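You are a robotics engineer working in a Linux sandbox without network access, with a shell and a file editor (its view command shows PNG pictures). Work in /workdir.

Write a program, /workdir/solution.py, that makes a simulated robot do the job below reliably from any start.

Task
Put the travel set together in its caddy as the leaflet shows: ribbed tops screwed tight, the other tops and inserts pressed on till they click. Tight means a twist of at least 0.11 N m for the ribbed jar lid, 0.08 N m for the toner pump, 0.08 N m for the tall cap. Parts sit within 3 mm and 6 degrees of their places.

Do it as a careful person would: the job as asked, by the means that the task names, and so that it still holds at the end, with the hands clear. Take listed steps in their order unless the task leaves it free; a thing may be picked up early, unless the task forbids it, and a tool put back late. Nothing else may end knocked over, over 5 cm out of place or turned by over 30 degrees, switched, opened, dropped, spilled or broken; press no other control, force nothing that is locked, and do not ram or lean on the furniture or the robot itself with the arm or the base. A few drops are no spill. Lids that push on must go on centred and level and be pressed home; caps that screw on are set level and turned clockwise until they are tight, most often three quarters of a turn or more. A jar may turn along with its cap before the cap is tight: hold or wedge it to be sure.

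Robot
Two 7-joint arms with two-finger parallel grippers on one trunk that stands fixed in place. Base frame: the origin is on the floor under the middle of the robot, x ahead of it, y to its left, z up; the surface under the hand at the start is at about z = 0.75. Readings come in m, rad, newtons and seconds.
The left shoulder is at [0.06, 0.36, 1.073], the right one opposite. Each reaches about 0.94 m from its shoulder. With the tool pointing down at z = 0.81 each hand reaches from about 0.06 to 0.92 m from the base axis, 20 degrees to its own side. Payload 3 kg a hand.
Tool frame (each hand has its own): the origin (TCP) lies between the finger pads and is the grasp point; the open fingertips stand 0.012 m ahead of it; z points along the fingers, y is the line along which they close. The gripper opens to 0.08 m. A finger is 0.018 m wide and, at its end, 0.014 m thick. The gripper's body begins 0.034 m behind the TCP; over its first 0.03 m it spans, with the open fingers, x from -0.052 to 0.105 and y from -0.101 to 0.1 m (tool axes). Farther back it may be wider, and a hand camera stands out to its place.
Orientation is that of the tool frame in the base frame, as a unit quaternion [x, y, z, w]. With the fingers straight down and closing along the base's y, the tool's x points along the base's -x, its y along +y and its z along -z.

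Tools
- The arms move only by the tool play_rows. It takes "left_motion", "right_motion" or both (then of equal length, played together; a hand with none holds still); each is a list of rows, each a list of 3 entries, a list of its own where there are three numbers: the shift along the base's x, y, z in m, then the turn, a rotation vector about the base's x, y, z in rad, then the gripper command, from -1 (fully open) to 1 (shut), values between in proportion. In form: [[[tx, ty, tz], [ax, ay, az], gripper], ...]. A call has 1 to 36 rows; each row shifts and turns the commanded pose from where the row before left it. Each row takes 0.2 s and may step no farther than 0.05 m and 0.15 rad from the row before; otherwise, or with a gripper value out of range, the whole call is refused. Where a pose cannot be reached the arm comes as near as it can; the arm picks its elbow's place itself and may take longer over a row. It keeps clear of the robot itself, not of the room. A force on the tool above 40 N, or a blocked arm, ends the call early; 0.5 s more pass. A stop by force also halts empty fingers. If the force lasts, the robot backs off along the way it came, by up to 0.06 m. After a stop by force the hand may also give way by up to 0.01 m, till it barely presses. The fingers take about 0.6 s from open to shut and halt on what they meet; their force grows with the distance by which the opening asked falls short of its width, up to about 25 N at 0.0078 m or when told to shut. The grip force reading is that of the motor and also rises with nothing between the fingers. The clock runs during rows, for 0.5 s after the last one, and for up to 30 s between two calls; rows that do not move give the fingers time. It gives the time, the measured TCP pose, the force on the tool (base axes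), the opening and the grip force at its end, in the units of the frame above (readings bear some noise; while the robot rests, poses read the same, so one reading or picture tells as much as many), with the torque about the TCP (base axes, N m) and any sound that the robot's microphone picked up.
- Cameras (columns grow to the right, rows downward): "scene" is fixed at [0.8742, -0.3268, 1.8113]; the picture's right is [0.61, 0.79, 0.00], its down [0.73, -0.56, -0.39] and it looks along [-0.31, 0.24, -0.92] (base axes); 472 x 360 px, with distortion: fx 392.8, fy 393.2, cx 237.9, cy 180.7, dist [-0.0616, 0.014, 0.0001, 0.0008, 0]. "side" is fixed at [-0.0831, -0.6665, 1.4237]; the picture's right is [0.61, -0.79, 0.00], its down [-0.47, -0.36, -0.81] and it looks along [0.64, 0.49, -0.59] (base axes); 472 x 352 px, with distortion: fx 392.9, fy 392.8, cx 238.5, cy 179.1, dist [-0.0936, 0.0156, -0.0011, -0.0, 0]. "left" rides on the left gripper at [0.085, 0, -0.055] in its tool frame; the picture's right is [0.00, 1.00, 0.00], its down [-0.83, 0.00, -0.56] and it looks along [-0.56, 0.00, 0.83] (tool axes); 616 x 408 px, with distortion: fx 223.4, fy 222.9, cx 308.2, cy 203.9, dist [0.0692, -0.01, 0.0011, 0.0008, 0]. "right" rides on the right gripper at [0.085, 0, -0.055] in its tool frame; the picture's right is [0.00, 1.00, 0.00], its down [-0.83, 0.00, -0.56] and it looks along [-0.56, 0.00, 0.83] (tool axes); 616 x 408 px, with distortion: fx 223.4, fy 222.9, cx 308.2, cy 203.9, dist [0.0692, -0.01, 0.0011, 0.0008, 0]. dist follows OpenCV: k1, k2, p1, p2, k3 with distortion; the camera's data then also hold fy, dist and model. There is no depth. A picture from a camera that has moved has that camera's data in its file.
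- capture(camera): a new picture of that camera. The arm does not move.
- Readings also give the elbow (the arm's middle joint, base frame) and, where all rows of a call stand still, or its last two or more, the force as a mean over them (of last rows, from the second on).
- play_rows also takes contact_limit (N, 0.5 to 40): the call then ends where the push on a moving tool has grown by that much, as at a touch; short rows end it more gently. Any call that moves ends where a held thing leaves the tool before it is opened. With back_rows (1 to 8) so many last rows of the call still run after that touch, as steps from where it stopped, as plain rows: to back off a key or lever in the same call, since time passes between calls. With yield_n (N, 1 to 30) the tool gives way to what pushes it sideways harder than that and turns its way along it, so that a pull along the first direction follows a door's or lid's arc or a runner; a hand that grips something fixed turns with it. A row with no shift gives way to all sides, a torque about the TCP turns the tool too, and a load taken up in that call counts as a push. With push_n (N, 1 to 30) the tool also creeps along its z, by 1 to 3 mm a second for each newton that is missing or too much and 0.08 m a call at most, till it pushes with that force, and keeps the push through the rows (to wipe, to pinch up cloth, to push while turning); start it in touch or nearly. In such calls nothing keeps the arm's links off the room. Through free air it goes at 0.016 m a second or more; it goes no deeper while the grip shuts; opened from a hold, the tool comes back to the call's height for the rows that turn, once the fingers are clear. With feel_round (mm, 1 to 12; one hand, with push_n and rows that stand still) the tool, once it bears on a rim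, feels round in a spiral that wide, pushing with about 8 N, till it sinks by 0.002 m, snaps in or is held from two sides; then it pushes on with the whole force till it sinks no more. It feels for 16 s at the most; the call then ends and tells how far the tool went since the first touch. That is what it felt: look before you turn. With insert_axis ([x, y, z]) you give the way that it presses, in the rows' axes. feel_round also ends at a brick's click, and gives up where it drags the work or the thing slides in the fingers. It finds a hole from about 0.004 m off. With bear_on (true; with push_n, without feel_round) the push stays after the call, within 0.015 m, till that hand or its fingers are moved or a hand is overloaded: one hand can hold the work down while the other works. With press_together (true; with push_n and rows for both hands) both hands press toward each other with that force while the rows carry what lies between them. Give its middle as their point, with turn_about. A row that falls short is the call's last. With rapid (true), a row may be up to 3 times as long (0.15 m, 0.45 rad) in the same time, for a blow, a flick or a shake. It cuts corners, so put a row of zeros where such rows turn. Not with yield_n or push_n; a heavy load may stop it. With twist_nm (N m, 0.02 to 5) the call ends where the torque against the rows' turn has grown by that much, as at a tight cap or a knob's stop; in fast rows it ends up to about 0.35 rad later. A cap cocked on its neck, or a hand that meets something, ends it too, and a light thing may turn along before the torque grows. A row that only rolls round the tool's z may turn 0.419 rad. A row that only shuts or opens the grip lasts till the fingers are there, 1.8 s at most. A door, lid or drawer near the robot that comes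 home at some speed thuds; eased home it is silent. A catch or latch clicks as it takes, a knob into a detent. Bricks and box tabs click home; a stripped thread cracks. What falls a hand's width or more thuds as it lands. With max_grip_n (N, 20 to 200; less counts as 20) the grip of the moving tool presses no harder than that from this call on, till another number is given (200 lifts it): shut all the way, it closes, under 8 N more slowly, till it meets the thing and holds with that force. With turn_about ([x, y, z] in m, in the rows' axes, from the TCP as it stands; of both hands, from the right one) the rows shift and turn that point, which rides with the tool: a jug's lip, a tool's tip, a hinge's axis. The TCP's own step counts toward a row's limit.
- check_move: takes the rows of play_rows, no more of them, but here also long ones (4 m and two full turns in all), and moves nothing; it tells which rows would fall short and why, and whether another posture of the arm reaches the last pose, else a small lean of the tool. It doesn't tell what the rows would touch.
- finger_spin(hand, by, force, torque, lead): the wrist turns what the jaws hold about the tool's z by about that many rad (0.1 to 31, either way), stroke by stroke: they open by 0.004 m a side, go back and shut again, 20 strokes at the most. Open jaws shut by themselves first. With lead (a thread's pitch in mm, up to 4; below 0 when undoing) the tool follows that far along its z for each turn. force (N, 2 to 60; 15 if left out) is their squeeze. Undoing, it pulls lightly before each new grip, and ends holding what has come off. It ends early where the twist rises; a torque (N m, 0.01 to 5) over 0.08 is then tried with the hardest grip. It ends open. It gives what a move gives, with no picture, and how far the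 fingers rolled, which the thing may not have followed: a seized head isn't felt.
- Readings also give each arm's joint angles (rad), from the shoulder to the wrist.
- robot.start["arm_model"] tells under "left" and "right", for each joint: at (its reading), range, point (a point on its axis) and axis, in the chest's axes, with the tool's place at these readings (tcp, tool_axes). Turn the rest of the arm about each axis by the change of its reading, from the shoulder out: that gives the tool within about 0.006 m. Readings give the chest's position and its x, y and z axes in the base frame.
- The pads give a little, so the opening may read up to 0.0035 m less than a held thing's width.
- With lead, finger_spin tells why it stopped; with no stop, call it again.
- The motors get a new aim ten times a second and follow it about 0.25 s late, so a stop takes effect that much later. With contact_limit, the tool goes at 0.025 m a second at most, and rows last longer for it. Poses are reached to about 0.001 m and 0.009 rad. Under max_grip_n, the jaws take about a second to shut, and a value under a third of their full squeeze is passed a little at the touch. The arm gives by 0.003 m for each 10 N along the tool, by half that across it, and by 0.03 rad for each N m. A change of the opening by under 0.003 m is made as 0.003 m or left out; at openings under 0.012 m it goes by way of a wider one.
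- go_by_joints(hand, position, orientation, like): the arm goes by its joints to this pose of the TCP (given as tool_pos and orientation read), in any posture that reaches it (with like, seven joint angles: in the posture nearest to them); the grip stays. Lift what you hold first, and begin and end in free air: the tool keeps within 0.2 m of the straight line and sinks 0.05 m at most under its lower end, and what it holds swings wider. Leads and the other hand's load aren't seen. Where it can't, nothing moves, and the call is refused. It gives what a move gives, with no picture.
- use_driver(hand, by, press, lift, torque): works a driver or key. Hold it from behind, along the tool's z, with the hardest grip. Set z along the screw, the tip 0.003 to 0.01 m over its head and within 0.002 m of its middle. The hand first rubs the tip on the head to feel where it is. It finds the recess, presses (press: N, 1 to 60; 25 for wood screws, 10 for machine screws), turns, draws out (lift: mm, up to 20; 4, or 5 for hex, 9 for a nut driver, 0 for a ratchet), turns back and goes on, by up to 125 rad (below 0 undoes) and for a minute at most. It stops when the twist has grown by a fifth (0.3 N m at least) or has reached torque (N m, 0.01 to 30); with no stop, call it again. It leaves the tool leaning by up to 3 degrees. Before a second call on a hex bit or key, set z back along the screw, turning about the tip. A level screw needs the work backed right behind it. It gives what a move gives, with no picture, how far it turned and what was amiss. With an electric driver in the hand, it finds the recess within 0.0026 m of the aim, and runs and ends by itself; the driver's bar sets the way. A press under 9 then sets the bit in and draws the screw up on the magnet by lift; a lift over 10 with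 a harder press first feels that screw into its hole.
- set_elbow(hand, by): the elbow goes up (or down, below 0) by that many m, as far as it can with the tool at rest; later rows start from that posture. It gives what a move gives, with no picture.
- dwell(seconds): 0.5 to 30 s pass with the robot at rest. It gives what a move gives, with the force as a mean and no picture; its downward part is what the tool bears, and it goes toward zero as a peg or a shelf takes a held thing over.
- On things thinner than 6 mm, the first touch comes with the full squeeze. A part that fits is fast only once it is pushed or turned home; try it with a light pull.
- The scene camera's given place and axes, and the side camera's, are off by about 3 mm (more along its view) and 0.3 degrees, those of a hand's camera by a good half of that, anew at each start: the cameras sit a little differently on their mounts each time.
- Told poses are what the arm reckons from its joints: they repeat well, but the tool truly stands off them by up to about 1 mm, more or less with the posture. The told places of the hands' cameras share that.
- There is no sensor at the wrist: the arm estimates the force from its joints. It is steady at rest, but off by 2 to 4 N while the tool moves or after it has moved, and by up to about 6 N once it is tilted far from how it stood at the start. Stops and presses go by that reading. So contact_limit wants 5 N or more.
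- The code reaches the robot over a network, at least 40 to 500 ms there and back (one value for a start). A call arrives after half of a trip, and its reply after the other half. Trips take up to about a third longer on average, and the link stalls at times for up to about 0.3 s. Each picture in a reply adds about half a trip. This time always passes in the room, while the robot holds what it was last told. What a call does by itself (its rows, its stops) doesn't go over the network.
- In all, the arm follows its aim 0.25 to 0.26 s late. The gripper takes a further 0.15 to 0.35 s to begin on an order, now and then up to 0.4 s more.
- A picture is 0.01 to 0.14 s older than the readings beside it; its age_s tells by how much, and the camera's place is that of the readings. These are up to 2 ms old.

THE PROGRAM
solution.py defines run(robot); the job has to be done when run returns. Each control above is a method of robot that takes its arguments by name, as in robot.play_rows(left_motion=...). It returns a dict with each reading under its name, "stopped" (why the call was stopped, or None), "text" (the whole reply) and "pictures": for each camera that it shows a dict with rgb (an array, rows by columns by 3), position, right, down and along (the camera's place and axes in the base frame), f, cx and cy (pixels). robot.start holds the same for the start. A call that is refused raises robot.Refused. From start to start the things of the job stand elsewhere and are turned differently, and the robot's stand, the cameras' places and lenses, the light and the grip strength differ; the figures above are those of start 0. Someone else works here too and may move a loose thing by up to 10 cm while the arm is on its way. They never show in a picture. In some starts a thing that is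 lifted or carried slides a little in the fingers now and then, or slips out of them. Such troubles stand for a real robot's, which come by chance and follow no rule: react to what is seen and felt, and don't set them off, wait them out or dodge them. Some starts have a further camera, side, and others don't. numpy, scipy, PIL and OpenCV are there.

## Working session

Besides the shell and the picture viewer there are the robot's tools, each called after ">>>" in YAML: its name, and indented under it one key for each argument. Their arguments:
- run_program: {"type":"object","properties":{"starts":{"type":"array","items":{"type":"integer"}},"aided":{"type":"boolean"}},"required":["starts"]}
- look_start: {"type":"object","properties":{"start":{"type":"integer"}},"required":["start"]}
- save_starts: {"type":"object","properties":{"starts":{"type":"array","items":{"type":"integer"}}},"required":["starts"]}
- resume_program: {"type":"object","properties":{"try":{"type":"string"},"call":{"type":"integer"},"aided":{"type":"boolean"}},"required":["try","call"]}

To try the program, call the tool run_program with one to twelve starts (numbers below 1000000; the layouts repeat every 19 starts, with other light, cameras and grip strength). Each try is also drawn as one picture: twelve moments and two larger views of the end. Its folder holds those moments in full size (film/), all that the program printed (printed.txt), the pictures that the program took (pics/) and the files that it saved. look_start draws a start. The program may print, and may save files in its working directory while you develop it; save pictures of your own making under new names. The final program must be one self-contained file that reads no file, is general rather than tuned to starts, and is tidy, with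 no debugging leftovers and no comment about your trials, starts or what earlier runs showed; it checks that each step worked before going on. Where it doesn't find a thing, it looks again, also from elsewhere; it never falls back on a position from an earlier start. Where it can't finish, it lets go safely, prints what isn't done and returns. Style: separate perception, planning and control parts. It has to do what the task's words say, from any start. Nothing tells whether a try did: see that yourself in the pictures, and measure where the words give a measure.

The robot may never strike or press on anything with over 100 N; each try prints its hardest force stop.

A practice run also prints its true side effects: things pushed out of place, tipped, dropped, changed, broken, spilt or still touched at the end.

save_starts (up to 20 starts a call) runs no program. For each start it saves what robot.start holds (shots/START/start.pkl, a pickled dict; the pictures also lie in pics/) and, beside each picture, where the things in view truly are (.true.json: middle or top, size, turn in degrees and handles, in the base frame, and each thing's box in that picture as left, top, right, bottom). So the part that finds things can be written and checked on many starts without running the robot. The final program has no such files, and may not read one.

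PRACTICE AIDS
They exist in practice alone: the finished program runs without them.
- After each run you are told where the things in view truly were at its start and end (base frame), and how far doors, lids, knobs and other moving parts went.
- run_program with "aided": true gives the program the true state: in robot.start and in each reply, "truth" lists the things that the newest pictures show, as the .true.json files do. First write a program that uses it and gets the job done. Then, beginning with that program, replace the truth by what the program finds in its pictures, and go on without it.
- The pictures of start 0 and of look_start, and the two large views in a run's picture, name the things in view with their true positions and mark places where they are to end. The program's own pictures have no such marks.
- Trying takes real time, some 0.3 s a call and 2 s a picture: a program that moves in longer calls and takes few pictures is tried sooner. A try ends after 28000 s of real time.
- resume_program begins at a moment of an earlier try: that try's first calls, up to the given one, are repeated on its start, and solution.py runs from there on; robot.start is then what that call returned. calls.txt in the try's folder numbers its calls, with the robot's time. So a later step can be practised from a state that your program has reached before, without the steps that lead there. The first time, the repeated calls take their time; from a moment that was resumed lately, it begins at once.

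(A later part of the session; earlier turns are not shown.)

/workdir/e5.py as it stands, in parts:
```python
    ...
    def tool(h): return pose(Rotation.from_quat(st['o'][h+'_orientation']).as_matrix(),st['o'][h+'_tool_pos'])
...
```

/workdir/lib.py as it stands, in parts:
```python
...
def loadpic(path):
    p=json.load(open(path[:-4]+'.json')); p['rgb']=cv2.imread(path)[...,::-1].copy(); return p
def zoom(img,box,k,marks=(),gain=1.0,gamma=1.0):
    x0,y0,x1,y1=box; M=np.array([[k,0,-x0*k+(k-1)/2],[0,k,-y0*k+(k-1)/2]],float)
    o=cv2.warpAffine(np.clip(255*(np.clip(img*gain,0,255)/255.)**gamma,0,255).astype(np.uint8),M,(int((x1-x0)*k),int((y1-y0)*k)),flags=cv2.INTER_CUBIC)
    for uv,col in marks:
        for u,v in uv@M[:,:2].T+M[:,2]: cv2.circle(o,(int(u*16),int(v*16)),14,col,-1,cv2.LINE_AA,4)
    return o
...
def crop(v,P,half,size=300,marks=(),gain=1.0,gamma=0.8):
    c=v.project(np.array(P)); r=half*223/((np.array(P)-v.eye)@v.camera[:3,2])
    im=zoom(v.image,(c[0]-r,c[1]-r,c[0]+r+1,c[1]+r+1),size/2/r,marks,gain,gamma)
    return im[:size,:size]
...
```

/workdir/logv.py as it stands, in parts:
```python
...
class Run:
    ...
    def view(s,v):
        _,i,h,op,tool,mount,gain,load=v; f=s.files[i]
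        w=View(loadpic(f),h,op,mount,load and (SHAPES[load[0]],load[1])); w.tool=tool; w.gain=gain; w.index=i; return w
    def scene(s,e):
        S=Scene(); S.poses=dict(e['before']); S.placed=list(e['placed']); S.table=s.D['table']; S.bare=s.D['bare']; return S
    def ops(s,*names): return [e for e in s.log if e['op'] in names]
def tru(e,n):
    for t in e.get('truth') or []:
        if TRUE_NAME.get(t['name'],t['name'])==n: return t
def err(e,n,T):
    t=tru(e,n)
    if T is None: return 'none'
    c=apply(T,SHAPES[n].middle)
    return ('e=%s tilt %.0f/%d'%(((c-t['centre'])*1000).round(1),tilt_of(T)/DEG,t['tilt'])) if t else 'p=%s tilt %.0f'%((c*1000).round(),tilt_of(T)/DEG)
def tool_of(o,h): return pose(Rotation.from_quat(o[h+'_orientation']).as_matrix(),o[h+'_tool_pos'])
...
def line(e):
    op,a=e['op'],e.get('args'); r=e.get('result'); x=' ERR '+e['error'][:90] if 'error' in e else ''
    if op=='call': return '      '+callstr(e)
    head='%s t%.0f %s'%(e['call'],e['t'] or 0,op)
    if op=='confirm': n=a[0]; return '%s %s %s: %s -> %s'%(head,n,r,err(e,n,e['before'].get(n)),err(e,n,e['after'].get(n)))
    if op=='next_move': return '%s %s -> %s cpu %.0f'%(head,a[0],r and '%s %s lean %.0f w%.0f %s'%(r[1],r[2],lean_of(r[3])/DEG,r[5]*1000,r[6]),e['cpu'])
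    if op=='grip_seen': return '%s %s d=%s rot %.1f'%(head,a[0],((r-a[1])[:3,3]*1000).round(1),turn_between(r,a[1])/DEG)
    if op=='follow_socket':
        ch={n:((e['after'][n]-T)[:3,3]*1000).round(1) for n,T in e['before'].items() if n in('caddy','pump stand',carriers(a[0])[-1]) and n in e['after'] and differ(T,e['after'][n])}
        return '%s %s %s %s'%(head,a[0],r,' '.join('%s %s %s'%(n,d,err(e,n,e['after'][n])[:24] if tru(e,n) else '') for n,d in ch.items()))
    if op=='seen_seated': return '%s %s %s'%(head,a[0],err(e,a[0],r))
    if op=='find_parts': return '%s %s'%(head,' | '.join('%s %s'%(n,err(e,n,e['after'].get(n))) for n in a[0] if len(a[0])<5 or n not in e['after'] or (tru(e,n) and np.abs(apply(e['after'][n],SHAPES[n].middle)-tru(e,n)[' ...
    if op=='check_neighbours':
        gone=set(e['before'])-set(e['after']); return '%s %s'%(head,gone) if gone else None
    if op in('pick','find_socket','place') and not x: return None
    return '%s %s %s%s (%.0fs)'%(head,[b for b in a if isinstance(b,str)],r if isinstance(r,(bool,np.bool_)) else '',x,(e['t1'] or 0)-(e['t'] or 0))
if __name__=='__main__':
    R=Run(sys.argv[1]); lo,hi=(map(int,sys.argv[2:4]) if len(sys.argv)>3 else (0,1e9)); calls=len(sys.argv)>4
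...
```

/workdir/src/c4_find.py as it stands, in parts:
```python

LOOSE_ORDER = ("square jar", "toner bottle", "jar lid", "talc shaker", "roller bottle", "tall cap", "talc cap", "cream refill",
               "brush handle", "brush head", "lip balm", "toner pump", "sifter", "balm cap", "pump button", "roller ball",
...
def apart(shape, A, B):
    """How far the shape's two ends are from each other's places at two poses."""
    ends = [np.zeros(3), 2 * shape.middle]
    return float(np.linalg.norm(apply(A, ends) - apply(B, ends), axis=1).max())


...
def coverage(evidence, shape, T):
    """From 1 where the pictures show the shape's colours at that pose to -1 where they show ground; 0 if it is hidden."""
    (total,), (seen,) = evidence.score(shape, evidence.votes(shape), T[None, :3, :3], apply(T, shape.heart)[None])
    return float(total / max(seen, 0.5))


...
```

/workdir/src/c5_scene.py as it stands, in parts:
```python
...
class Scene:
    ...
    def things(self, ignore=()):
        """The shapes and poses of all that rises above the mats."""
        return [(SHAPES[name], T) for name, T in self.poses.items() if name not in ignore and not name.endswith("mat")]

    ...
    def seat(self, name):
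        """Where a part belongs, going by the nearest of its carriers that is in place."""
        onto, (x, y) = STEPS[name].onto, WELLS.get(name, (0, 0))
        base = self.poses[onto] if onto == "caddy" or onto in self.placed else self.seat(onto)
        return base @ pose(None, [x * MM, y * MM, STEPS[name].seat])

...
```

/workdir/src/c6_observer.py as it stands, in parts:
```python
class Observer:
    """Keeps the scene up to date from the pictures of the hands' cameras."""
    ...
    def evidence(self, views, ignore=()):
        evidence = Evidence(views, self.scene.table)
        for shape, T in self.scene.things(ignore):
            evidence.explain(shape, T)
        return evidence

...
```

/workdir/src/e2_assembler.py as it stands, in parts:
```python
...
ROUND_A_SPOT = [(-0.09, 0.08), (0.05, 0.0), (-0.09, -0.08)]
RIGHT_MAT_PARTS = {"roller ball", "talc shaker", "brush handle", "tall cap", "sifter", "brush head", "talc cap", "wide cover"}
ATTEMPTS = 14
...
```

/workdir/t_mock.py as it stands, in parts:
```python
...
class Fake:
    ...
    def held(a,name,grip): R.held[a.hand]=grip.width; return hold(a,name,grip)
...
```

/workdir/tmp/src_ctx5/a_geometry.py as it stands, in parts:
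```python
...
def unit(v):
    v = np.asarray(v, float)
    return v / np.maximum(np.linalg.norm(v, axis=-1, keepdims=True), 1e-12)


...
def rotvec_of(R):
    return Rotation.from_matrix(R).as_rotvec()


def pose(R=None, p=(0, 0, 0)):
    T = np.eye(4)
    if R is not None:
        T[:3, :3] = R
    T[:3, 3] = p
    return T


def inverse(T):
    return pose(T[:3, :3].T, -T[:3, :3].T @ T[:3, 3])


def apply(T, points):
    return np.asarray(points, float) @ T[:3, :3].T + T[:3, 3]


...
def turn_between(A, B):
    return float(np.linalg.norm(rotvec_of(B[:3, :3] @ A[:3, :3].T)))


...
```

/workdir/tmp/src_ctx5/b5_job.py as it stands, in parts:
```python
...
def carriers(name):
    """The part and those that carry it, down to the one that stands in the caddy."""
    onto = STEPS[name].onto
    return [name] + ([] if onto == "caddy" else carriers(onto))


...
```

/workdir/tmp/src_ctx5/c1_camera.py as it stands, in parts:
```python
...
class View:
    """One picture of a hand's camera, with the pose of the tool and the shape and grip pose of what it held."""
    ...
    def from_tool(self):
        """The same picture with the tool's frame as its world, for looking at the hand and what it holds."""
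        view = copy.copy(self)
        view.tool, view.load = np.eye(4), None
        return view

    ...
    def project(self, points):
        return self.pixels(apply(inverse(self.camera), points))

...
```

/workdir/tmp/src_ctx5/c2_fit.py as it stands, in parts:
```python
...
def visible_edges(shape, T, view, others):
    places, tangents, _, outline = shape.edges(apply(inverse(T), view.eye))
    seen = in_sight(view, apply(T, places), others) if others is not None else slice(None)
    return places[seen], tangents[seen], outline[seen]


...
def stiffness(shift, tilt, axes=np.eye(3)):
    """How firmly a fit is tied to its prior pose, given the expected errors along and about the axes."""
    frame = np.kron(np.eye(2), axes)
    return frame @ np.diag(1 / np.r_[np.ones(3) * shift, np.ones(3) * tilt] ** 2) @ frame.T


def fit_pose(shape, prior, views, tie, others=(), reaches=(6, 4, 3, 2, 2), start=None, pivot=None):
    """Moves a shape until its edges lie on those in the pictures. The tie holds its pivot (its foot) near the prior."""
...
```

```bash
cd /workdir; cat > t.py <<'EOF'
from logv import *
def track(r,n,lo=0,hi=1e9):
    R=Run(r); last=None
    for e in R.log:
        if e['op']=='call' and 'reply' in e and lo<=e['call']<=hi:
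            t=tru(e['reply'],n)
            if t:
                k=(t['centre'],t['tilt'])
                if last is None or np.abs(np.subtract(k[0],last[0])).max()>0.0015 or abs(k[1]-last[1])>2: print('   ',r,n,e['call'],k); last=k
    return R
if __name__=='__main__':
  R=track('29_4','brush handle')
  for e in R.ops('check_neighbours')[-1:]: print(e['call'],apply(e['before']['brush handle'],SHAPES['brush handle'].middle)*1000)
  R=track('29_0','cream refill')
  R=track('29_11','cream refill',420,470); track('29_11','caddy')
  for s in (0,3,4,7,11,13):
    R=Run('29_%d'%s)
    for e in R.ops('grip_seen'):
        n=e['args'][0]; t=tru(e,n)
        if t:
            v=R.view(e['args'][2][-1]); 
            shape=SHAPES[n]; tie=stiffness([MM, 0.2 * MM, 3 * MM], [0.003, 0.1, 0.003]); held=e['args'][1]
            f=fit_pose(shape, held, [R.view(w).from_tool() for w in e['args'][2]], tie, (), (12, *Observer.CLOSE), pivot=inverse(held)[:3, 3])
            if not(s==13 and e['call']>320): print(s,e['call'],n,'prior',err(e,n,v.tool@held),'fit',err(e,n,v.tool@f.pose),'sup %.2f apart %.1f rot %.1f'%(f.support,apart(shape,f.pose,held)*1000,rotvec_of(f.pose[:3,:3]@held[:3,:3].T)[1]/DEG))
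EOF
python t.py | cut -c1-250
```

```text
    29_4 brush handle 1 ([0.529, -0.147, 0.762], 90)
    29_4 brush handle 36 ([0.53, -0.147, 0.792], 91)
    29_4 brush handle 37 ([0.482, -0.055, 0.792], 90)
    29_4 brush handle 39 ([0.482, -0.055, 0.77], 91)
    29_4 brush handle 40 ([0.482, -0.055, 0.762], 90)
    29_4 brush handle 49 ([0.482, -0.055, 0.773], 62)
    29_4 brush handle 50 ([0.482, -0.055, 0.925], 61)
    29_4 brush handle 51 ([0.427, -0.026, 0.832], 33)
    29_4 brush handle 52 ([0.492, 0.003, 0.926], 24)
    29_4 brush handle 53 ([0.492, 0.003, 0.807], 23)
    29_4 brush handle 55 ([0.489, 0.003, 0.785], 23)
    29_4 brush handle 56 ([0.49, 0.003, 0.779], 23)
    29_4 brush handle 57 ([0.502, 0.003, 0.777], 0)
62 [481.9   3.  776.9]
    29_0 cream refill 1 ([0.573, 0.151, 0.779], 0)
    29_0 cream refill 325 ([0.534, 0.08, 0.779], 0)
    29_11 cream refill 420 ([0.634, 0.096, 0.779], 0)
    29_11 cream refill 434 ([0.634, 0.095, 0.8], 0)
    29_11 cream refill 435 ([0.55, -0.07, 0.854], 0)
    29_11 cream refill 437 ([0.548, -0.011, 0.839], 1)
    29_11 cream refill 439 ([0.547, -0.01, 0.821], 0)
    29_11 cream refill 440 ([0.548, -0.011, 0.786], 0)
    29_11 cream refill 441 ([0.548, -0.011, 0.783], 0)
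    29_11 caddy 1 ([0.582, -0.078, 0.762], 0)
    29_11 caddy 575 ([0.578, -0.067, 0.762], 0)
0 38 brush handle prior e=[-1.3 -0.1  1.1] tilt 0/1 fit e=[-1.   0.   1.4] tilt 1/1 sup 0.57 apart 1.0 rot 1.4
0 45 brush handle prior e=[-0.8 -0.2  0.8] tilt 0/0 fit e=[-0.6 -0.2  1.2] tilt 1/0 sup 0.55 apart 0.8 rot 0.9
0 62 lip balm prior e=[-0.  -0.1 -0.3] tilt 0/0 fit e=[-0.  -0.5 -0.8] tilt 1/0 sup 0.76 apart 0.9 rot 1.0
0 82 square jar prior e=[-0.3 -0.1 -0.2] tilt 0/0 fit e=[-0.3  0.1 -0.3] tilt 1/0 sup 0.66 apart 0.6 rot 1.2
3 38 brush handle prior e=[ 0.4  0.7 -0.3] tilt 0/0 fit e=[ 0.3  1.3 -0. ] tilt 2/0 sup 0.76 apart 1.8 rot 2.5
3 55 lip balm prior e=[-0.5  0.3 -0.2] tilt 0/0 fit e=[ 0.1  0.2 -0.7] tilt 1/0 sup 0.79 apart 1.1 rot 0.9
3 62 lip balm prior e=[-0.9  0.  -1.2] tilt 0/0 fit e=[-0.4 -0.1 -1.6] tilt 1/0 sup 0.79 apart 1.0 rot 0.8
3 84 square jar prior e=[-0.2 -1.1  0.3] tilt 0/0 fit e=[-0.3 -0.9  0.2] tilt 1/0 sup 0.72 apart 0.5 rot 0.6
4 38 brush handle prior e=[-1.2  0.4  0.6] tilt 90/90 fit e=[-1.   0.3  0.9] tilt 91/90 sup 0.84 apart 0.6 rot 0.6
4 54 brush handle prior e=[-8.6 -0.6  0.3] tilt 6/23 fit e=[-7.3 -0.6  0.2] tilt 3/23 sup 0.37 apart 2.7 rot -3.0
7 40 brush handle prior e=[0.2 0.3 0.2] tilt 0/0 fit e=[0.4 1.3 0.8] tilt 3/0 sup 0.71 apart 2.4 rot 2.6
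7 58 lip balm prior e=[ 0.4 -0.9 -0.5] tilt 0/0 fit e=[ 1.1 -1.  -1. ] tilt 1/0 sup 0.80 apart 1.3 rot 1.1
7 75 square jar prior e=[ 0.4 -0.   0.1] tilt 0/0 fit e=[ 0.3 -0.   0. ] tilt 0/0 sup 0.74 apart 0.2 rot 0.6
11 38 brush handle prior e=[-0.6  1.   0.9] tilt 0/1 fit e=[-0.4  0.3  0.4] tilt 0/1 sup 0.83 apart 1.0 rot -0.1
11 53 brush handle prior e=[-0.   0.7  0.3] tilt 0/0 fit e=[-0.3  1.8  0. ] tilt 3/0 sup 0.75 apart 2.5 rot 2.7
11 70 lip balm prior e=[0.1 0.7 0.2] tilt 0/1 fit e=[0.3 0.4 0.1] tilt 0/1 sup 0.79 apart 0.4 rot -0.1
11 87 square jar prior e=[ 0.2  0.9 -0.2] tilt 0/1 fit e=[ 0.2  0.5 -0. ] tilt 0/1 sup 0.72 apart 0.5 rot -0.2
11 438 cream refill prior e=[ 1.2 -0.6  0.7] tilt 1/1 fit e=[ 1.3 -1.   0.1] tilt 2/1 sup 0.71 apart 1.4 rot 2.3
11 547 talc shaker prior e=[ 0.4  0.1 -0.2] tilt 0/0 fit e=[ 0.4  0.  -0.2] tilt 0/0 sup 0.70 apart 0.1 rot 0.1
13 38 lip balm prior e=[ 0.5  0.4 -0.7] tilt 0/0 fit e=[ 0.4  0.7 -0.9] tilt 1/0 sup 0.77 apart 0.6 rot 0.7
13 72 square jar prior e=[ 0.2 -0.   0.2] tilt 0/0 fit e=[ 0.3 -0.1  0.2] tilt 1/0 sup 0.67 apart 0.4 rot 0.9
13 88 cream refill prior e=[-0.3  0.9 -0.1] tilt 0/0 fit e=[-0.3  0.8 -0.3] tilt 2/0 sup 0.84 apart 0.8 rot 1.6
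13 104 balm cap prior e=[-0.   0.7 -0.4] tilt 1/0 fit e=[-0.1  0.5  0.2] tilt 1/0 sup 0.90 apart 0.7 rot 0.9
13 120 jar lid prior e=[ 0.5 -0.3 -0.3] tilt 0/1 fit e=[ 0.5 -0.4  0.3] tilt 1/1 sup 0.87 apart 0.6 rot 0.6
13 127 jar lid prior e=[ 0.3  0.2 -0.4] tilt 0/0 fit e=[0.3 0.1 0.2] tilt 1/0 sup 0.87 apart 0.6 rot 0.6
13 134 jar lid prior e=[-0.2  0.3 -0.1] tilt 0/0 fit e=[-0.1  0.2  0.5] tilt 1/0 sup 0.87 apart 0.6 rot 0.7
13 139 jar lid prior e=[ 0.6  0.4 -0.6] tilt 0/1 fit e=[0.6 0.3 0. ] tilt 1/1 sup 0.77 apart 0.7 rot 1.0
13 154 jar lid prior e=[-0.5  0.3 -0.1] tilt 0/0 fit e=[-0.4 -0.   0.6] tilt 1/0 sup 0.73 apart 0.9 rot 0.7
13 161 jar lid prior e=[-0.1  0.5 -0.4] tilt 0/0 fit e=[0.3 0.2 0.5] tilt 0/0 sup 0.78 apart 1.1 rot 0.3
13 204 talc shaker prior e=[ 0.1  0.2 -0.2] tilt 0/1 fit e=[0.2 0.9 0.7] tilt 2/1 sup 0.55 apart 1.9 rot 1.7
13 222 talc shaker prior e=[-0.4 -0.1 -0.6] tilt 0/0 fit e=[-0.3  0.  -0.4] tilt 0/0 sup 0.74 apart 0.4 rot -0.4
13 238 roller bottle prior e=[ 0.4  0.7 -0.6] tilt 0/1 fit e=[ 0.4  0.7 -0.9] tilt 1/1 sup 0.69 apart 0.5 rot 0.6
13 255 toner bottle prior e=[0.2 0.2 0.1] tilt 0/0 fit e=[0.1 0.2 0.3] tilt 0/0 sup 0.77 apart 0.3 rot 0.3
13 291 ball holder prior e=[ 0.5 -0.5 -0.3] tilt 1/1 fit e=[ 0.8 -1.4 -0.4] tilt 1/1 sup 0.53 apart 1.0 rot 0.1
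13 298 ball holder prior e=[-0.2  0.  -0.3] tilt 0/0 fit e=[-0.  -0.8 -0.3] tilt 0/0 sup 0.52 apart 0.9 rot 0.4
13 307 ball holder prior e=[ 0.4 -0.1 -0.2] tilt 0/0 fit e=[-0.1 -0.4  0. ] tilt 1/0 sup 0.50 apart 0.7 rot 0.5
```

```bash
cd /workdir; python logv.py 29_4 42 58 c | cut -c1-200; cat > t.py <<'EOF'
from logv import *
R=Run('29_4')
e=[e for e in R.ops('next_move') if e['call']==42][0]; print(e['result'][4].round(4))
e=[e for e in R.ops('grip_seen') if e['call']==54][0]; v=R.view(e['args'][2][-1]).from_tool()
S=SHAPES['brush handle']; T=e['args'][1]
P=visible_edges(S,T,v,())[0]
ims=[crop(v,[0,0,0.01],0.05,500,[(v.project(apply(T,P)),(255,0,0))])]
R=Run('29_11')
for c in (443,446):
    e=[e for e in R.ops('seen_seated') if e['call']==c][0]; S=R.scene(e); V=[R.view(w) for w in e['args'][1]]; v=V[-1]; T=S.seat('cream refill'); sh=SHAPES['cream refill']
    O=Observer(S); f=fit_pose(sh, T, V, stiffness(2 * MM, [0.05, 0.05, 0.1]), S.things(('cream refill',)), O.CLOSE)
    print(f.support,f.points,coverage(O.evidence(V, carriers('cream refill')), sh, f.pose),err(e,'cream refill',f.pose),err(e,'cream refill',T))
    P=visible_edges(sh,T,v,S.things(('cream refill',)))[0]
    ims.append(crop(v,apply(T,sh.middle),0.05,500,[(v.project(apply(T,P)),(255,0,0))]))
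cv2.imwrite('tmp/a.png',np.hstack(ims)[...,::-1])
EOF
python t.py
```

```text
0 t0 survey []  (47s)
      42 t91 play r n2 d=[ 0.1 -0.1 47.8] -> [497.6 -69.1 816.4] yaw 140 lean 0.2 F=[ 0  0 -4] Mz 0.03 w32.5 g0  
42 t91 next_move brush handle -> brush handle right lean 50 w23 floor cpu 4
      43 t98 play r n9 d=[-100.7   -6.8   -2.1] -> [397.2 -75.1 814.7] yaw 140 lean 50.0 F=[ 1  2 -3] Mz -0.16 w32.5 g0  
      44 capture
      45 t99 play r n4 d=[ 45.   53.5 -15.1] -> [442.7 -22.4 799. ] yaw 140 lean 50.0 F=[ 1  2 -2] Mz -0.11 w41.7 g0  
      46 capture
46 t99 confirm brush handle True: e=[-0.7  0.3 -0.3] tilt 90/90 -> e=[-0.  -0.  -0.6] tilt 90/90
      47 t103 play r n4 d=[ 28.7 -23.7 -30.9] conta=8-> [471.5 -46.4 768.2] yaw 140 lean 50.0 F=[-1  4  0] Mz -0.16 w41.7 g0  
      48 t104 play r n2 d=[0. 0. 0.] -> [471.4 -46.3 768.3] yaw 140 lean 50.0 F=[-1  4  0] Mz -0.17 w22.7 g39  
      49 t105 play r n2 d=[ 0.  0. 20.] -> [471.1 -46.1 787.6] yaw 140 lean 50.0 F=[ 0  0 -4] Mz -0.15 w23.0 g38  
49 t105 set_down ['right', 'floor']  (14s)
      50 t107 play r n4 d=[  0.    0.  151.9] -> [471.3 -46.1 939.9] yaw 140 lean 49.9 F=[-2  4 -3] Mz -0.26 w22.7 g38  
      REFUSED go_by_joints it found no way there; nothing moved
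      51 t109 go_b r n0 d= -> [419.9 -21.9 850.2] yaw 70 lean 25.7 F=[ 0  2 -2] Mz -0.18 w22.7 g39  
      52 t111 go_b r n0 d= -> [478.6   3.4 940.2] yaw -0 lean 35.0 F=[ 2  0 -2] Mz 0.07 w22.7 g38  
      53 t112 play r n5 d=[   0.2   -0.4 -118.3] -> [478.5   2.4 822. ] yaw 0 lean 34.6 F=[0 2 0] Mz -0.04 w22.7 g38  
      54 capture
54 t112 grip_seen brush handle d=[-2.1  0.   1.7] rot 3.0
      55 t114 play r n1 d=[ -2.6   0.1 -21.9] conta=7-> [475.7   2.9 799.5] yaw 0 lean 34.6 F=[ 2 -1  1] Mz 0.11 w22.7 g38  
      56 t116 play r n6 d=[ 0.1  0.  -8.8] conta=7-> [476.6   2.4 793.8] yaw -0 lean 34.7 F=[0 0 0] Mz -0.02 w22.7 g38 stopped in row 6 (right hand): the force 
      57 t118 play r n2 d=[0. 0. 0.] -> [476.6   2.4 793.8] yaw -0 lean 34.7 F=[ 0  1 -1] Mz -0.01 w32.5 g0  
      58 t119 play r n2 d=[-27.2   0.   39.3] -> [448.9   2.6 832.8] yaw -0 lean 34.6 F=[ 1  1 -1] Mz -0.07 w32.5 g0  
58 t119 next_move brush handle -> brush handle right lean 0 w24 seat cpu 0
58 t119 pick []  ERR KeyError('brush handle') (5s)
[[-0.77  0.   -0.64  0.02]
 [ 0.    1.    0.    0.  ]
 [ 0.64  0.   -0.77  0.04]
 [ 0.    0.    0.    1.  ]]
0.0 0 -0.32643561666897464 e=[ 3.4  0.3 -7.9] tilt 0/0 e=[ 3.4  0.3 -7.9] tilt 0/0
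0.0 0 0.15761241848403185 e=[ 11.2 -10.  -10.7] tilt 0/0 e=[ 11.2 -10.  -10.7] tilt 0/0
```

View /workdir/tmp/a.png

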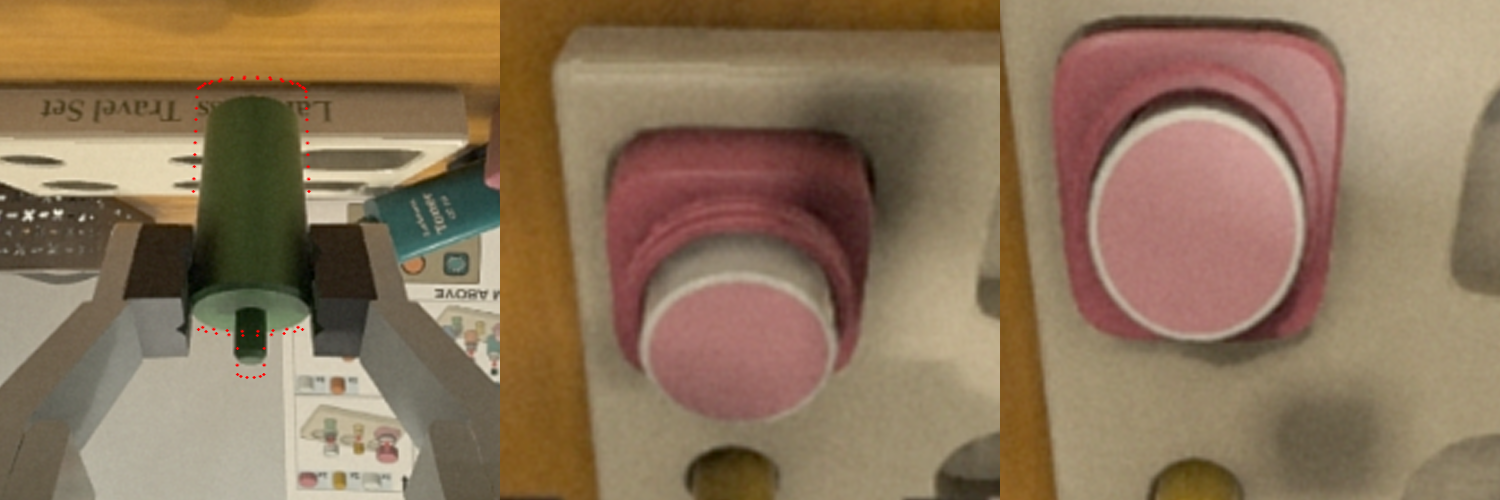

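```bash
cd /workdir; python logv.py 29_11 434 449 | cut -c1-220;  python logv.py 29_11 560 580 c | cut -c1-200; cat > t.py <<'EOF'
from logv import *
R=Run('29_11')
ims=[]
for c in (438,443):
    e=[e for e in R.ops('follow_socket') if e['call']==c][0]; S=R.scene(e); V=[R.view(w) for w in e['args'][2]]; v=V[-1]
    for n in ('caddy','square jar'):
        sh=SHAPES[n]; T=S.poses[n]; names=('caddy',*S.placed) if n=='caddy' else (n,)
        for reaches in (Observer.CLOSE,(4,3,2,2),(3,2,2)):
            f=fit_pose(sh, T, V, stiffness([2 * MM, 2 * MM, MM], [0.001, 0.001, 0.1]), S.things(names), reaches)
            print(c,n,reaches,'%.2f'%f.support,f.points,err(e,n,f.pose),err(e,n,T))
    P=np.vstack([apply(S.poses[n],visible_edges(SHAPES[n],S.poses[n],v,S.things(('caddy',*S.placed) if n=='caddy' else (n,)))[0]) for n in ('caddy','square jar')])
    ims.append(zoom(v.image,(100,0,516,350),1.8,[(v.project(P),(255,0,0))]))
cv2.imwrite('tmp/a.png',np.hstack(ims)[...,::-1])
EOF
python t.py
```

```text
0 t0 survey []  (43s)
434 t603 insert ['left', 'seat']  (9s)
438 t606 grip_seen cream refill d=[0. 0. 0.] rot 0.0
438 t606 follow_socket cream refill True caddy [-0.3  1.5  1.6] e=[0.4 1.  1. ] tilt 0/0 square jar [-0.7  0.6  2.2] e=[ 0.3 -0.5  0.1] tilt 
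442 t614 check_seated ['left', 'cream refill'] False (6s)
443 t614 follow_socket cream refill True caddy [-0.7  3.5  3.1] e=[-0.3  4.5  3.3] tilt  square jar [ 3.1 -0.1  2.8] e=[ 3.4 -0.7 -4.3] tilt 
443 t614 seen_seated cream refill none
446 t617 follow_socket cream refill False caddy [3.4 1.2 1.6] e=[3.1 5.7 2.6] tilt 0/0 square jar [  7.7 -10.3   0.4] e=[ 11.2 -11.   -6.4] ti
446 t617 seen_seated cream refill none
449 t620 search ['cream refill']  (14s)
0 t0 survey []  (43s)
      560 t843 play r n5 d=[ 9.2 67.6 15.9] -> [ 620.9 -114.8  834.8] yaw 1 lean 23.8 F=[-3 -1 -1] Mz -0.22 w45.9 g0  
      561 capture
      562 t845 play r n4 d=[  4.5 -69.8 -14.9] -> [ 625.2 -184.3  820.3] yaw 1 lean 23.5 F=[-2  1 -2] Mz -0.26 w51.0 g0  
      563 capture
563 t845 confirm cream refill False: e=[  62.1 -154.4  -11.9] tilt 82/0 -> none
563 t845 search ['cream refill']  (8s)
      564 t847 play r n8 d=[-30.7 -60.9 100.8] -> [ 594.1 -245.2  921. ] yaw 0 lean 9.9 F=[0 0 0] Mz 0.01 w51.0 g0  
      565 capture
      566 t850 play r n10 d=[ 89.   40.  -21.2] -> [ 683.3 -205.1  900.3] yaw -60 lean 30.0 F=[-1  0 -1] Mz -0.12 w51.0 g0  
      567 capture
      568 t852 play r n8 d=[-93.3  94.5  21.1] -> [ 589.6 -111.9  921. ] yaw -20 lean 9.9 F=[-1  1  1] Mz -0.07 w51.0 g0  
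      569 capture
569 t852 find_parts cream refill e=[  72.7 -153.1  -11.2] tilt 65/0
569 t852 next_move cream refill -> cream refill right lean 27 w33 floor cpu 6
569 t852 pick []  ERR Setback('the fingers did not get hold of the cream refill') (18s)
      570 t862 play r n9 d=[ 37.    1.  -85.7] -> [ 627.1 -110.1  835.8] yaw 17 lean 27.2 F=[-1  0 -1] Mz -0.15 w51.0 g0  
      571 capture
      572 t864 play r n6 d=[ 12.4 -68.9 -15.1] -> [ 638.9 -179.2  820.6] yaw 17 lean 27.0 F=[0 0 1] Mz -0.05 w51.0 g0  
      573 capture
573 t864 confirm cream refill True: e=[  72.7 -153.1  -11.2] tilt 65/0 -> e=[  74.1 -151.3  -10.3] tilt 61/0
      574 t867 play r n4 d=[-15.4  14.  -39.1] conta=8-> [ 623.6 -165.   781.1] yaw 16 lean 24.0 F=[-1  2 -1] Mz 0.11 w51.0 g0  
      575 t868 play r n2 d=[0. 0. 0.] -> [ 623.5 -165.7  780.7] yaw 16 lean 23.8 F=[-1  0  0] Mz -0.09 w22.7 g44  
      576 t870 play r n2 d=[0. 0. 0.] -> [ 623.4 -165.3  780.8] yaw 16 lean 23.8 F=[-1  1  0] Mz -0.08 w50.7 g0  
      577 t870 play r n2 d=[ 13.5 -12.3  41.2] -> [ 636.7 -176.7  821.5] yaw 16 lean 23.8 F=[0 1 0] Mz -0.04 w50.7 g0  
577 t870 next_move cream refill -> cream refill right lean 1 w33 floor cpu 4
577 t870 pick []  ERR KeyError('cream refill') (12s)
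      578 t880 play r n26 d=[-75.5  14.8  30.4] -> [ 561.9 -162.1  852.8] yaw -180 lean 0.8 F=[-1  2  0] Mz -0.01 w50.7 g0  
      579 capture
      580 t882 play r n5 d=[ 81.   -0.1 -15.1] -> [ 642.  -162.3  837.2] yaw -180 lean 0.9 F=[-1  1 -1] Mz 0.05 w50.7 g0  
438 caddy (9, 7, 5, 3, 2, 2) 0.77 525 e=[0.4 1.  1.3] tilt 0/0 e=[ 0.7 -0.5 -0.3] tilt 0/0
438 caddy (4, 3, 2, 2) 0.77 524 e=[0.4 1.  1.3] tilt 0/0 e=[ 0.7 -0.5 -0.3] tilt 0/0
438 caddy (3, 2, 2) 0.77 521 e=[0.4 1.  1.3] tilt 0/0 e=[ 0.7 -0.5 -0.3] tilt 0/0
438 square jar (9, 7, 5, 3, 2, 2) 0.69 287 e=[0.7 0.4 1.2] tilt 1/0 e=[ 1. -1. -0.] tilt 1/0
438 square jar (4, 3, 2, 2) 0.66 286 e=[ 0.6 -0.2  0.7] tilt 1/0 e=[ 1. -1. -0.] tilt 1/0
438 square jar (3, 2, 2) 0.65 297 e=[ 0.6 -0.2  0.7] tilt 1/0 e=[ 1. -1. -0.] tilt 1/0
443 caddy (9, 7, 5, 3, 2, 2) 0.72 308 e=[-0.3  4.5  4.2] tilt 0/0 e=[0.4 1.  1. ] tilt 0/0
443 caddy (4, 3, 2, 2) 0.55 304 e=[-0.3  2.5  4.1] tilt 0/0 e=[0.4 1.  1. ] tilt 0/0
443 caddy (3, 2, 2) 0.39 306 e=[1.3 1.8 2. ] tilt 0/0 e=[0.4 1.  1. ] tilt 0/0
443 square jar (9, 7, 5, 3, 2, 2) 0.64 73 e=[-1.6  0.  -0. ] tilt 0/0 e=[ 0.3 -0.5  0.1] tilt 0/0
443 square jar (4, 3, 2, 2) 0.51 73 e=[-0.3  0.  -0.1] tilt 0/0 e=[ 0.3 -0.5  0.1] tilt 0/0
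443 square jar (3, 2, 2) 0.51 62 e=[-0.3  0.1 -0.1] tilt 0/0 e=[ 0.3 -0.5  0.1] tilt 0/0
```

View /workdir/tmp/a.png

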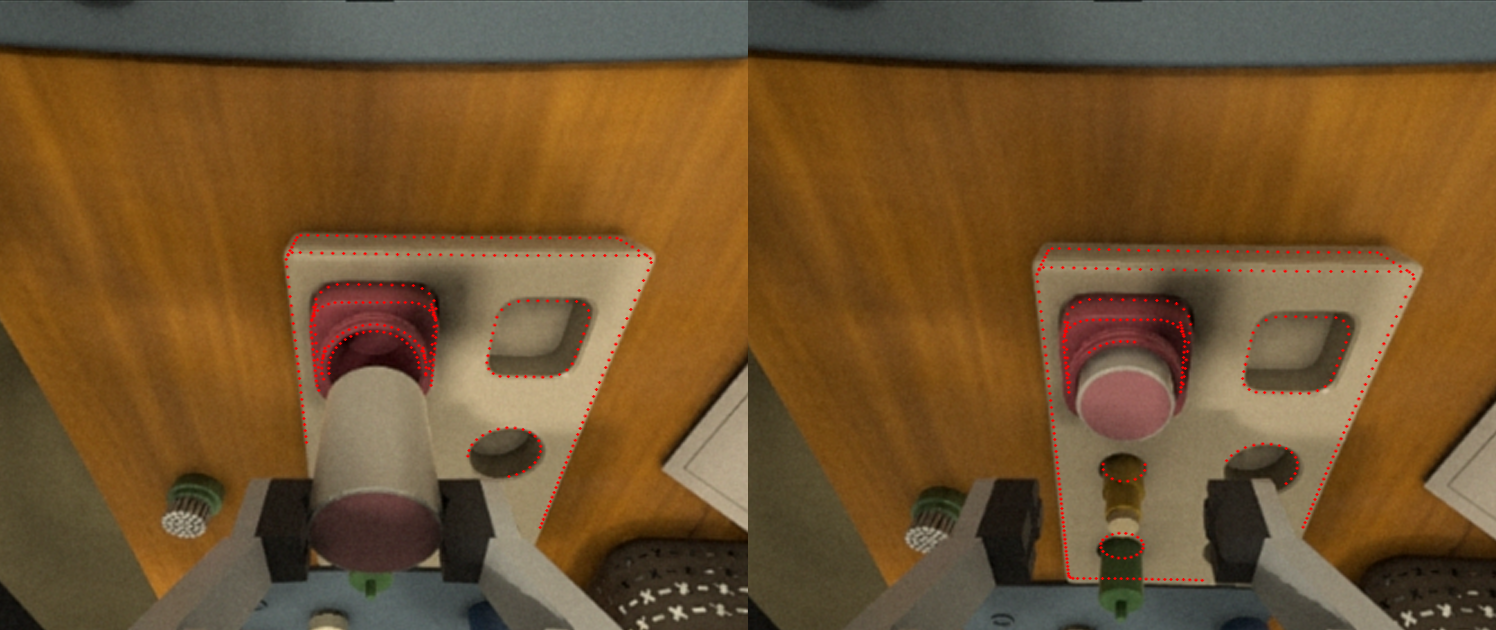

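```bash
cd /workdir; python logv.py 29_11 436 447 c | cut -c1-200 | grep -v follow; cat > t.py <<'EOF'
from logv import *
for r in ('29_11','29_13','29_0','29_7'):
    R=Run(r); rows=[]; prev=None
    for e in R.log:
        if e['op']=='call' and 'reply' in e:
            if e['name']=='capture':
                p=loadpic(R.files[e['call']]); h=e['k']['camera']; v=View(p,h,0.08); T=tool_of(prev['reply'],h); rr=prev['k'].get(h+'_motion')
                if rr:
                    last=np.array(rr[-1][0]); d=v.tool[:3,3]-T[:3,3]
                    rows.append([e['call'],*d*1000,d@unit(last)*1000,np.linalg.norm(last)*1000,p['age_s']*1000,len(rr),turn_between(T,v.tool)/DEG])
            else: prev=e
    rows=np.array(rows); print(r,len(rows),'mean',rows[:,1:].mean(0),'sd',rows[:,1:].std(0))
    if r=='29_11': print(rows[(rows[:,0]>430)&(rows[:,0]<450)])
    dev=np.linalg.norm(rows[:,1:4]-np.median(rows[:,1:4],0),axis=1); print(rows[np.argsort(-dev)[:4]])
EOF
python t.py
```

```text
0 t0 survey []  (43s)
      436 capture
      437 t606 play l n4 d=[ -1.4  60.1 -15. ] -> [548.9 -10.3 863.3] yaw -89 lean 0.7 F=[0 0 0] Mz -0.03 w31.1 g44  
      438 capture
438 t606 grip_seen cream refill d=[0. 0. 0.] rot 0.0
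      439 t608 play l n3 d=[ -0.6   0.1 -17.8] -> [548.1  -9.9 845.6] yaw -89 lean 0.2 F=[0 0 0] Mz -0.08 w31.1 g44  
      440 t612 play l n16 d=[  0.1  -0.1 -39.7] conta=7-> [548.6 -10.6 809.5] yaw -89 lean 0.2 F=[ 0 -1  2] Mz -0.03 w31.1 g44 stopped in row 16 (left hand): the force 
      441 t613 play l n2 d=[0. 0. 0.] -> [548.6 -10.5 809.5] yaw -89 lean 0.2 F=[ 0 -1  1] Mz -0.02 w42.0 g0  
      442 t614 play l n2 d=[-0.   0.1 45. ] -> [548.1  -9.7 854.1] yaw -89 lean 0.3 F=[0 0 1] Mz -0.04 w42.0 g0  
442 t614 check_seated ['left', 'cream refill'] False (6s)
      443 capture
443 t614 seen_seated cream refill none
      444 t616 play l n4 d=[  3.  -60.6  15. ] -> [551.3 -70.1 869.2] yaw -89 lean 0.2 F=[0 1 0] Mz 0.00 w42.0 g0  
      445 capture
      446 t617 play l n4 d=[ -3.   60.4 -14.9] -> [548.3 -10.3 855.6] yaw -89 lean 0.2 F=[0 0 1] Mz 0.02 w42.0 g0  
446 t617 seen_seated cream refill none
      447 t618 play l n4 d=[  8.9 -71.1  14.6] -> [557.6 -81.  869.6] yaw -89 lean 0.2 F=[0 0 1] Mz -0.10 w42.0 g0  
29_11 177 mean [ 0.47  0.83 -0.03 -0.14 22.68 31.55  6.55  0.12] sd [0.66 0.28 0.26 0.53 9.33 9.51 4.59 0.05]
[[431.    -0.33   0.87  -0.2    0.2   15.06  45.     4.     0.16]
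 [436.     0.04   1.19  -0.08  -1.08  37.37  40.     8.     0.07]
 [438.     0.15   1.1    0.21  -0.21  14.99  20.     4.     0.22]
 [443.    -0.22   1.16   0.63   0.64  22.5   23.     2.     0.19]
 [445.    -0.2    0.9   -0.29  -0.91  30.36  39.     4.     0.16]
 [448.    -0.15   1.     0.02  -1.01  35.82  43.     4.     0.18]]
[[102.     1.84   0.69  -0.52   0.26  38.62  40.    12.     0.1 ]
 [563.     1.62   0.24  -0.27   0.27  14.86  38.     4.     0.12]
 [460.     1.68   0.62  -0.39   0.39  26.99  28.     5.     0.11]
 [486.     1.7    0.69  -0.18   0.18   6.83  35.     7.     0.13]]
29_13 161 mean [-0.1  -0.64 -0.04  0.09 24.41 34.29  6.82  0.12] sd [0.5  0.27 0.34 0.46 8.96 9.76 4.2  0.05]
[[ 36.    -1.82  -0.64  -0.28  -0.    37.55  44.     7.     0.17]
 [460.     1.22  -0.32  -0.73   1.13  38.3   35.     6.     0.03]
 [ 43.    -1.37  -0.31  -0.28  -0.29  24.5   36.     2.     0.09]
 [342.     0.97  -0.83   0.85  -0.72  32.11  28.     7.     0.18]]
29_0 91 mean [-0.13  0.78 -0.24  0.16 23.57 37.96  6.25  0.14] sd [0.29 0.35 0.35 0.45 9.54 9.63 4.49 0.06]
[[116.    -0.32  -0.09  -1.41   1.41  14.79  29.     4.     0.08]
 [ 12.    -1.17  -0.01   0.01  -0.11  39.44  33.     7.     0.32]
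 [ 14.    -0.38  -0.13   0.72   0.4   22.43  22.     8.     0.23]
 [306.    -0.03   0.75  -1.41   1.41  14.94  34.     4.     0.2 ]]
29_7 61 mean [  0.03  -1.04  -0.16  -0.06  23.15 105.16   7.05   0.14] sd [0.4  0.56 0.31 0.59 9.32 9.19 4.8  0.07]
[[ 12.     0.27   0.8    0.4   -0.77  39.42 114.     7.     0.15]
 [ 14.    -0.05   0.54   0.15  -0.07  22.42 122.     8.     0.2 ]
 [ 58.     1.06  -0.     0.26  -0.26  15.03 116.     4.     0.09]
 [ 16.     0.31   0.14   0.39  -0.06  34.75 112.     4.     0.15]]
```

```bash
cd /workdir; cat > t.py <<'EOF'
from logv import *
R=Run('29_11')
e=[e for e in R.ops('follow_socket') if e['call']==438][0]; S=R.scene(e); T=S.poses['caddy']
seen={}
for f in R.log:
    for a in f.get('args',()):
        if isinstance(a,list):
            for w in a:
                if isinstance(w,tuple) and w[0]=='view' and 425<w[1]<456: seen[w[1]]=w
for i,w in sorted(seen.items()):
    v=R.view(w); f=fit_pose(SHAPES['caddy'], T, [v], stiffness(5*MM, [0.001, 0.001, 0.1]), S.things(('caddy',)), Observer.CLOSE)
    g=fit_pose(SHAPES['caddy'], T, [v], stiffness(5*MM, [0.05, 0.05, 0.1]), S.things(('caddy',)), Observer.CLOSE)
    t=tru([c for c in R.log if c['op']=='call' and c.get('call')==i][0]['reply'],'caddy')
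    print(i,w[2],'%.2f'%f.support,f.points,err(e,'caddy',f.pose),'| %.2f'%g.support,err(e,'caddy',g.pose),rotvec_of(g.pose[:3,:3]@T[:3,:3].T)/DEG,R.files[i][-14:],t,(v.tool[:3,3]*1000).round(1))
EOF
python t.py; cat runs/029_start11/calls.txt | sed -n 440,445p
```

```text
429 left 0.83 238 e=[1.  2.  0.9] tilt 0/0 | 0.83 e=[1.1 2.  1.1] tilt 0/0 [-0.16 -0.24 -0.01] s/472_left.png {'name': 'travel caddy', 'centre': [0.582, -0.078, 0.762], 'size': [0.21, 0.136, 0.024], 'yaw': -90.0, 'tilt': 0, 'foot_top_z': [0.75, 0.774]} [650.8  38.4 864.7]
431 left 0.78 237 e=[0.6 1.9 0.9] tilt 0/0 | 0.81 e=[0.5 1.6 1.2] tilt 0/0 [-0.41  0.11 -0.17] s/474_left.png {'name': 'travel caddy', 'centre': [0.582, -0.078, 0.762], 'size': [0.21, 0.136, 0.024], 'yaw': -90.0, 'tilt': 0, 'foot_top_z': [0.75, 0.774]} [634.9  95.7 849.8]
436 left 0.88 243 e=[0.3 0.9 1.4] tilt 0/0 | 0.89 e=[0.2 0.9 1.3] tilt 0/0 [-0.19 -0.23 -0.  ] s/479_left.png {'name': 'travel caddy', 'centre': [0.582, -0.078, 0.762], 'size': [0.21, 0.136, 0.024], 'yaw': -90.0, 'tilt': 0, 'foot_top_z': [0.75, 0.774]} [550.9 -70.1 878. ]
438 left 0.86 221 e=[0.5 1.3 1.5] tilt 0/0 | 0.87 e=[0.5 1.2 1.7] tilt 0/0 [-0.3   0.05 -0.05] s/481_left.png {'name': 'travel caddy', 'centre': [0.582, -0.078, 0.762], 'size': [0.21, 0.136, 0.024], 'yaw': -90.0, 'tilt': 0, 'foot_top_z': [0.75, 0.774]} [549.1 -10.2 863.4]
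443 left 0.83 257 e=[0.3 1.4 1.6] tilt 0/0 | 0.86 e=[0.3 1.3 1.8] tilt 0/0 [-0.36 -0.06 -0.  ] s/486_left.png {'name': 'travel caddy', 'centre': [0.582, -0.078, 0.762], 'size': [0.21, 0.136, 0.024], 'yaw': -90.0, 'tilt': 0, 'foot_top_z': [0.75, 0.774]} [547.9  -9.5 854.7]
445 left 0.89 250 e=[0.2 0.8 1.1] tilt 0/0 | 0.90 e=[0.2 0.8 1. ] tilt 0/0 [-0.19 -0.22 -0.05] s/489_left.png {'name': 'travel caddy', 'centre': [0.582, -0.078, 0.762], 'size': [0.21, 0.136, 0.024], 'yaw': -90.0, 'tilt': 0, 'foot_top_z': [0.75, 0.774]} [551.1 -70.2 868.8]
452 right 0.92 330 e=[-1.4  0.1  1.9] tilt 0/0 | 0.92 e=[-1.4  0.1  1.9] tilt 0/0 [ 0.09 -0.11 -0.02] /496_right.png {'name': 'travel caddy', 'centre': [0.582, -0.078, 0.762], 'size': [0.21, 0.136, 0.024], 'yaw': -90.0, 'tilt': 0, 'foot_top_z': [0.75, 0.774]} [ 537.5 -124.6  921.9]
454 right 0.93 222 e=[-0.2  1.   1.7] tilt 0/0 | 0.93 e=[-0.2  1.1  1.8] tilt 0/0 [-0.03 -0.26 -0.04] /498_right.png {'name': 'travel caddy', 'centre': [0.582, -0.078, 0.762], 'size': [0.21, 0.136, 0.024], 'yaw': -90.0, 'tilt': 0, 'foot_top_z': [0.75, 0.774]} [631.2 -60.  900.7]
440 611.6 s play_rows
441 613.0 s play_rows
442 613.9 s play_rows
443 614.0 s capture
444 615.5 s play_rows
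445 615.5 s capture
```

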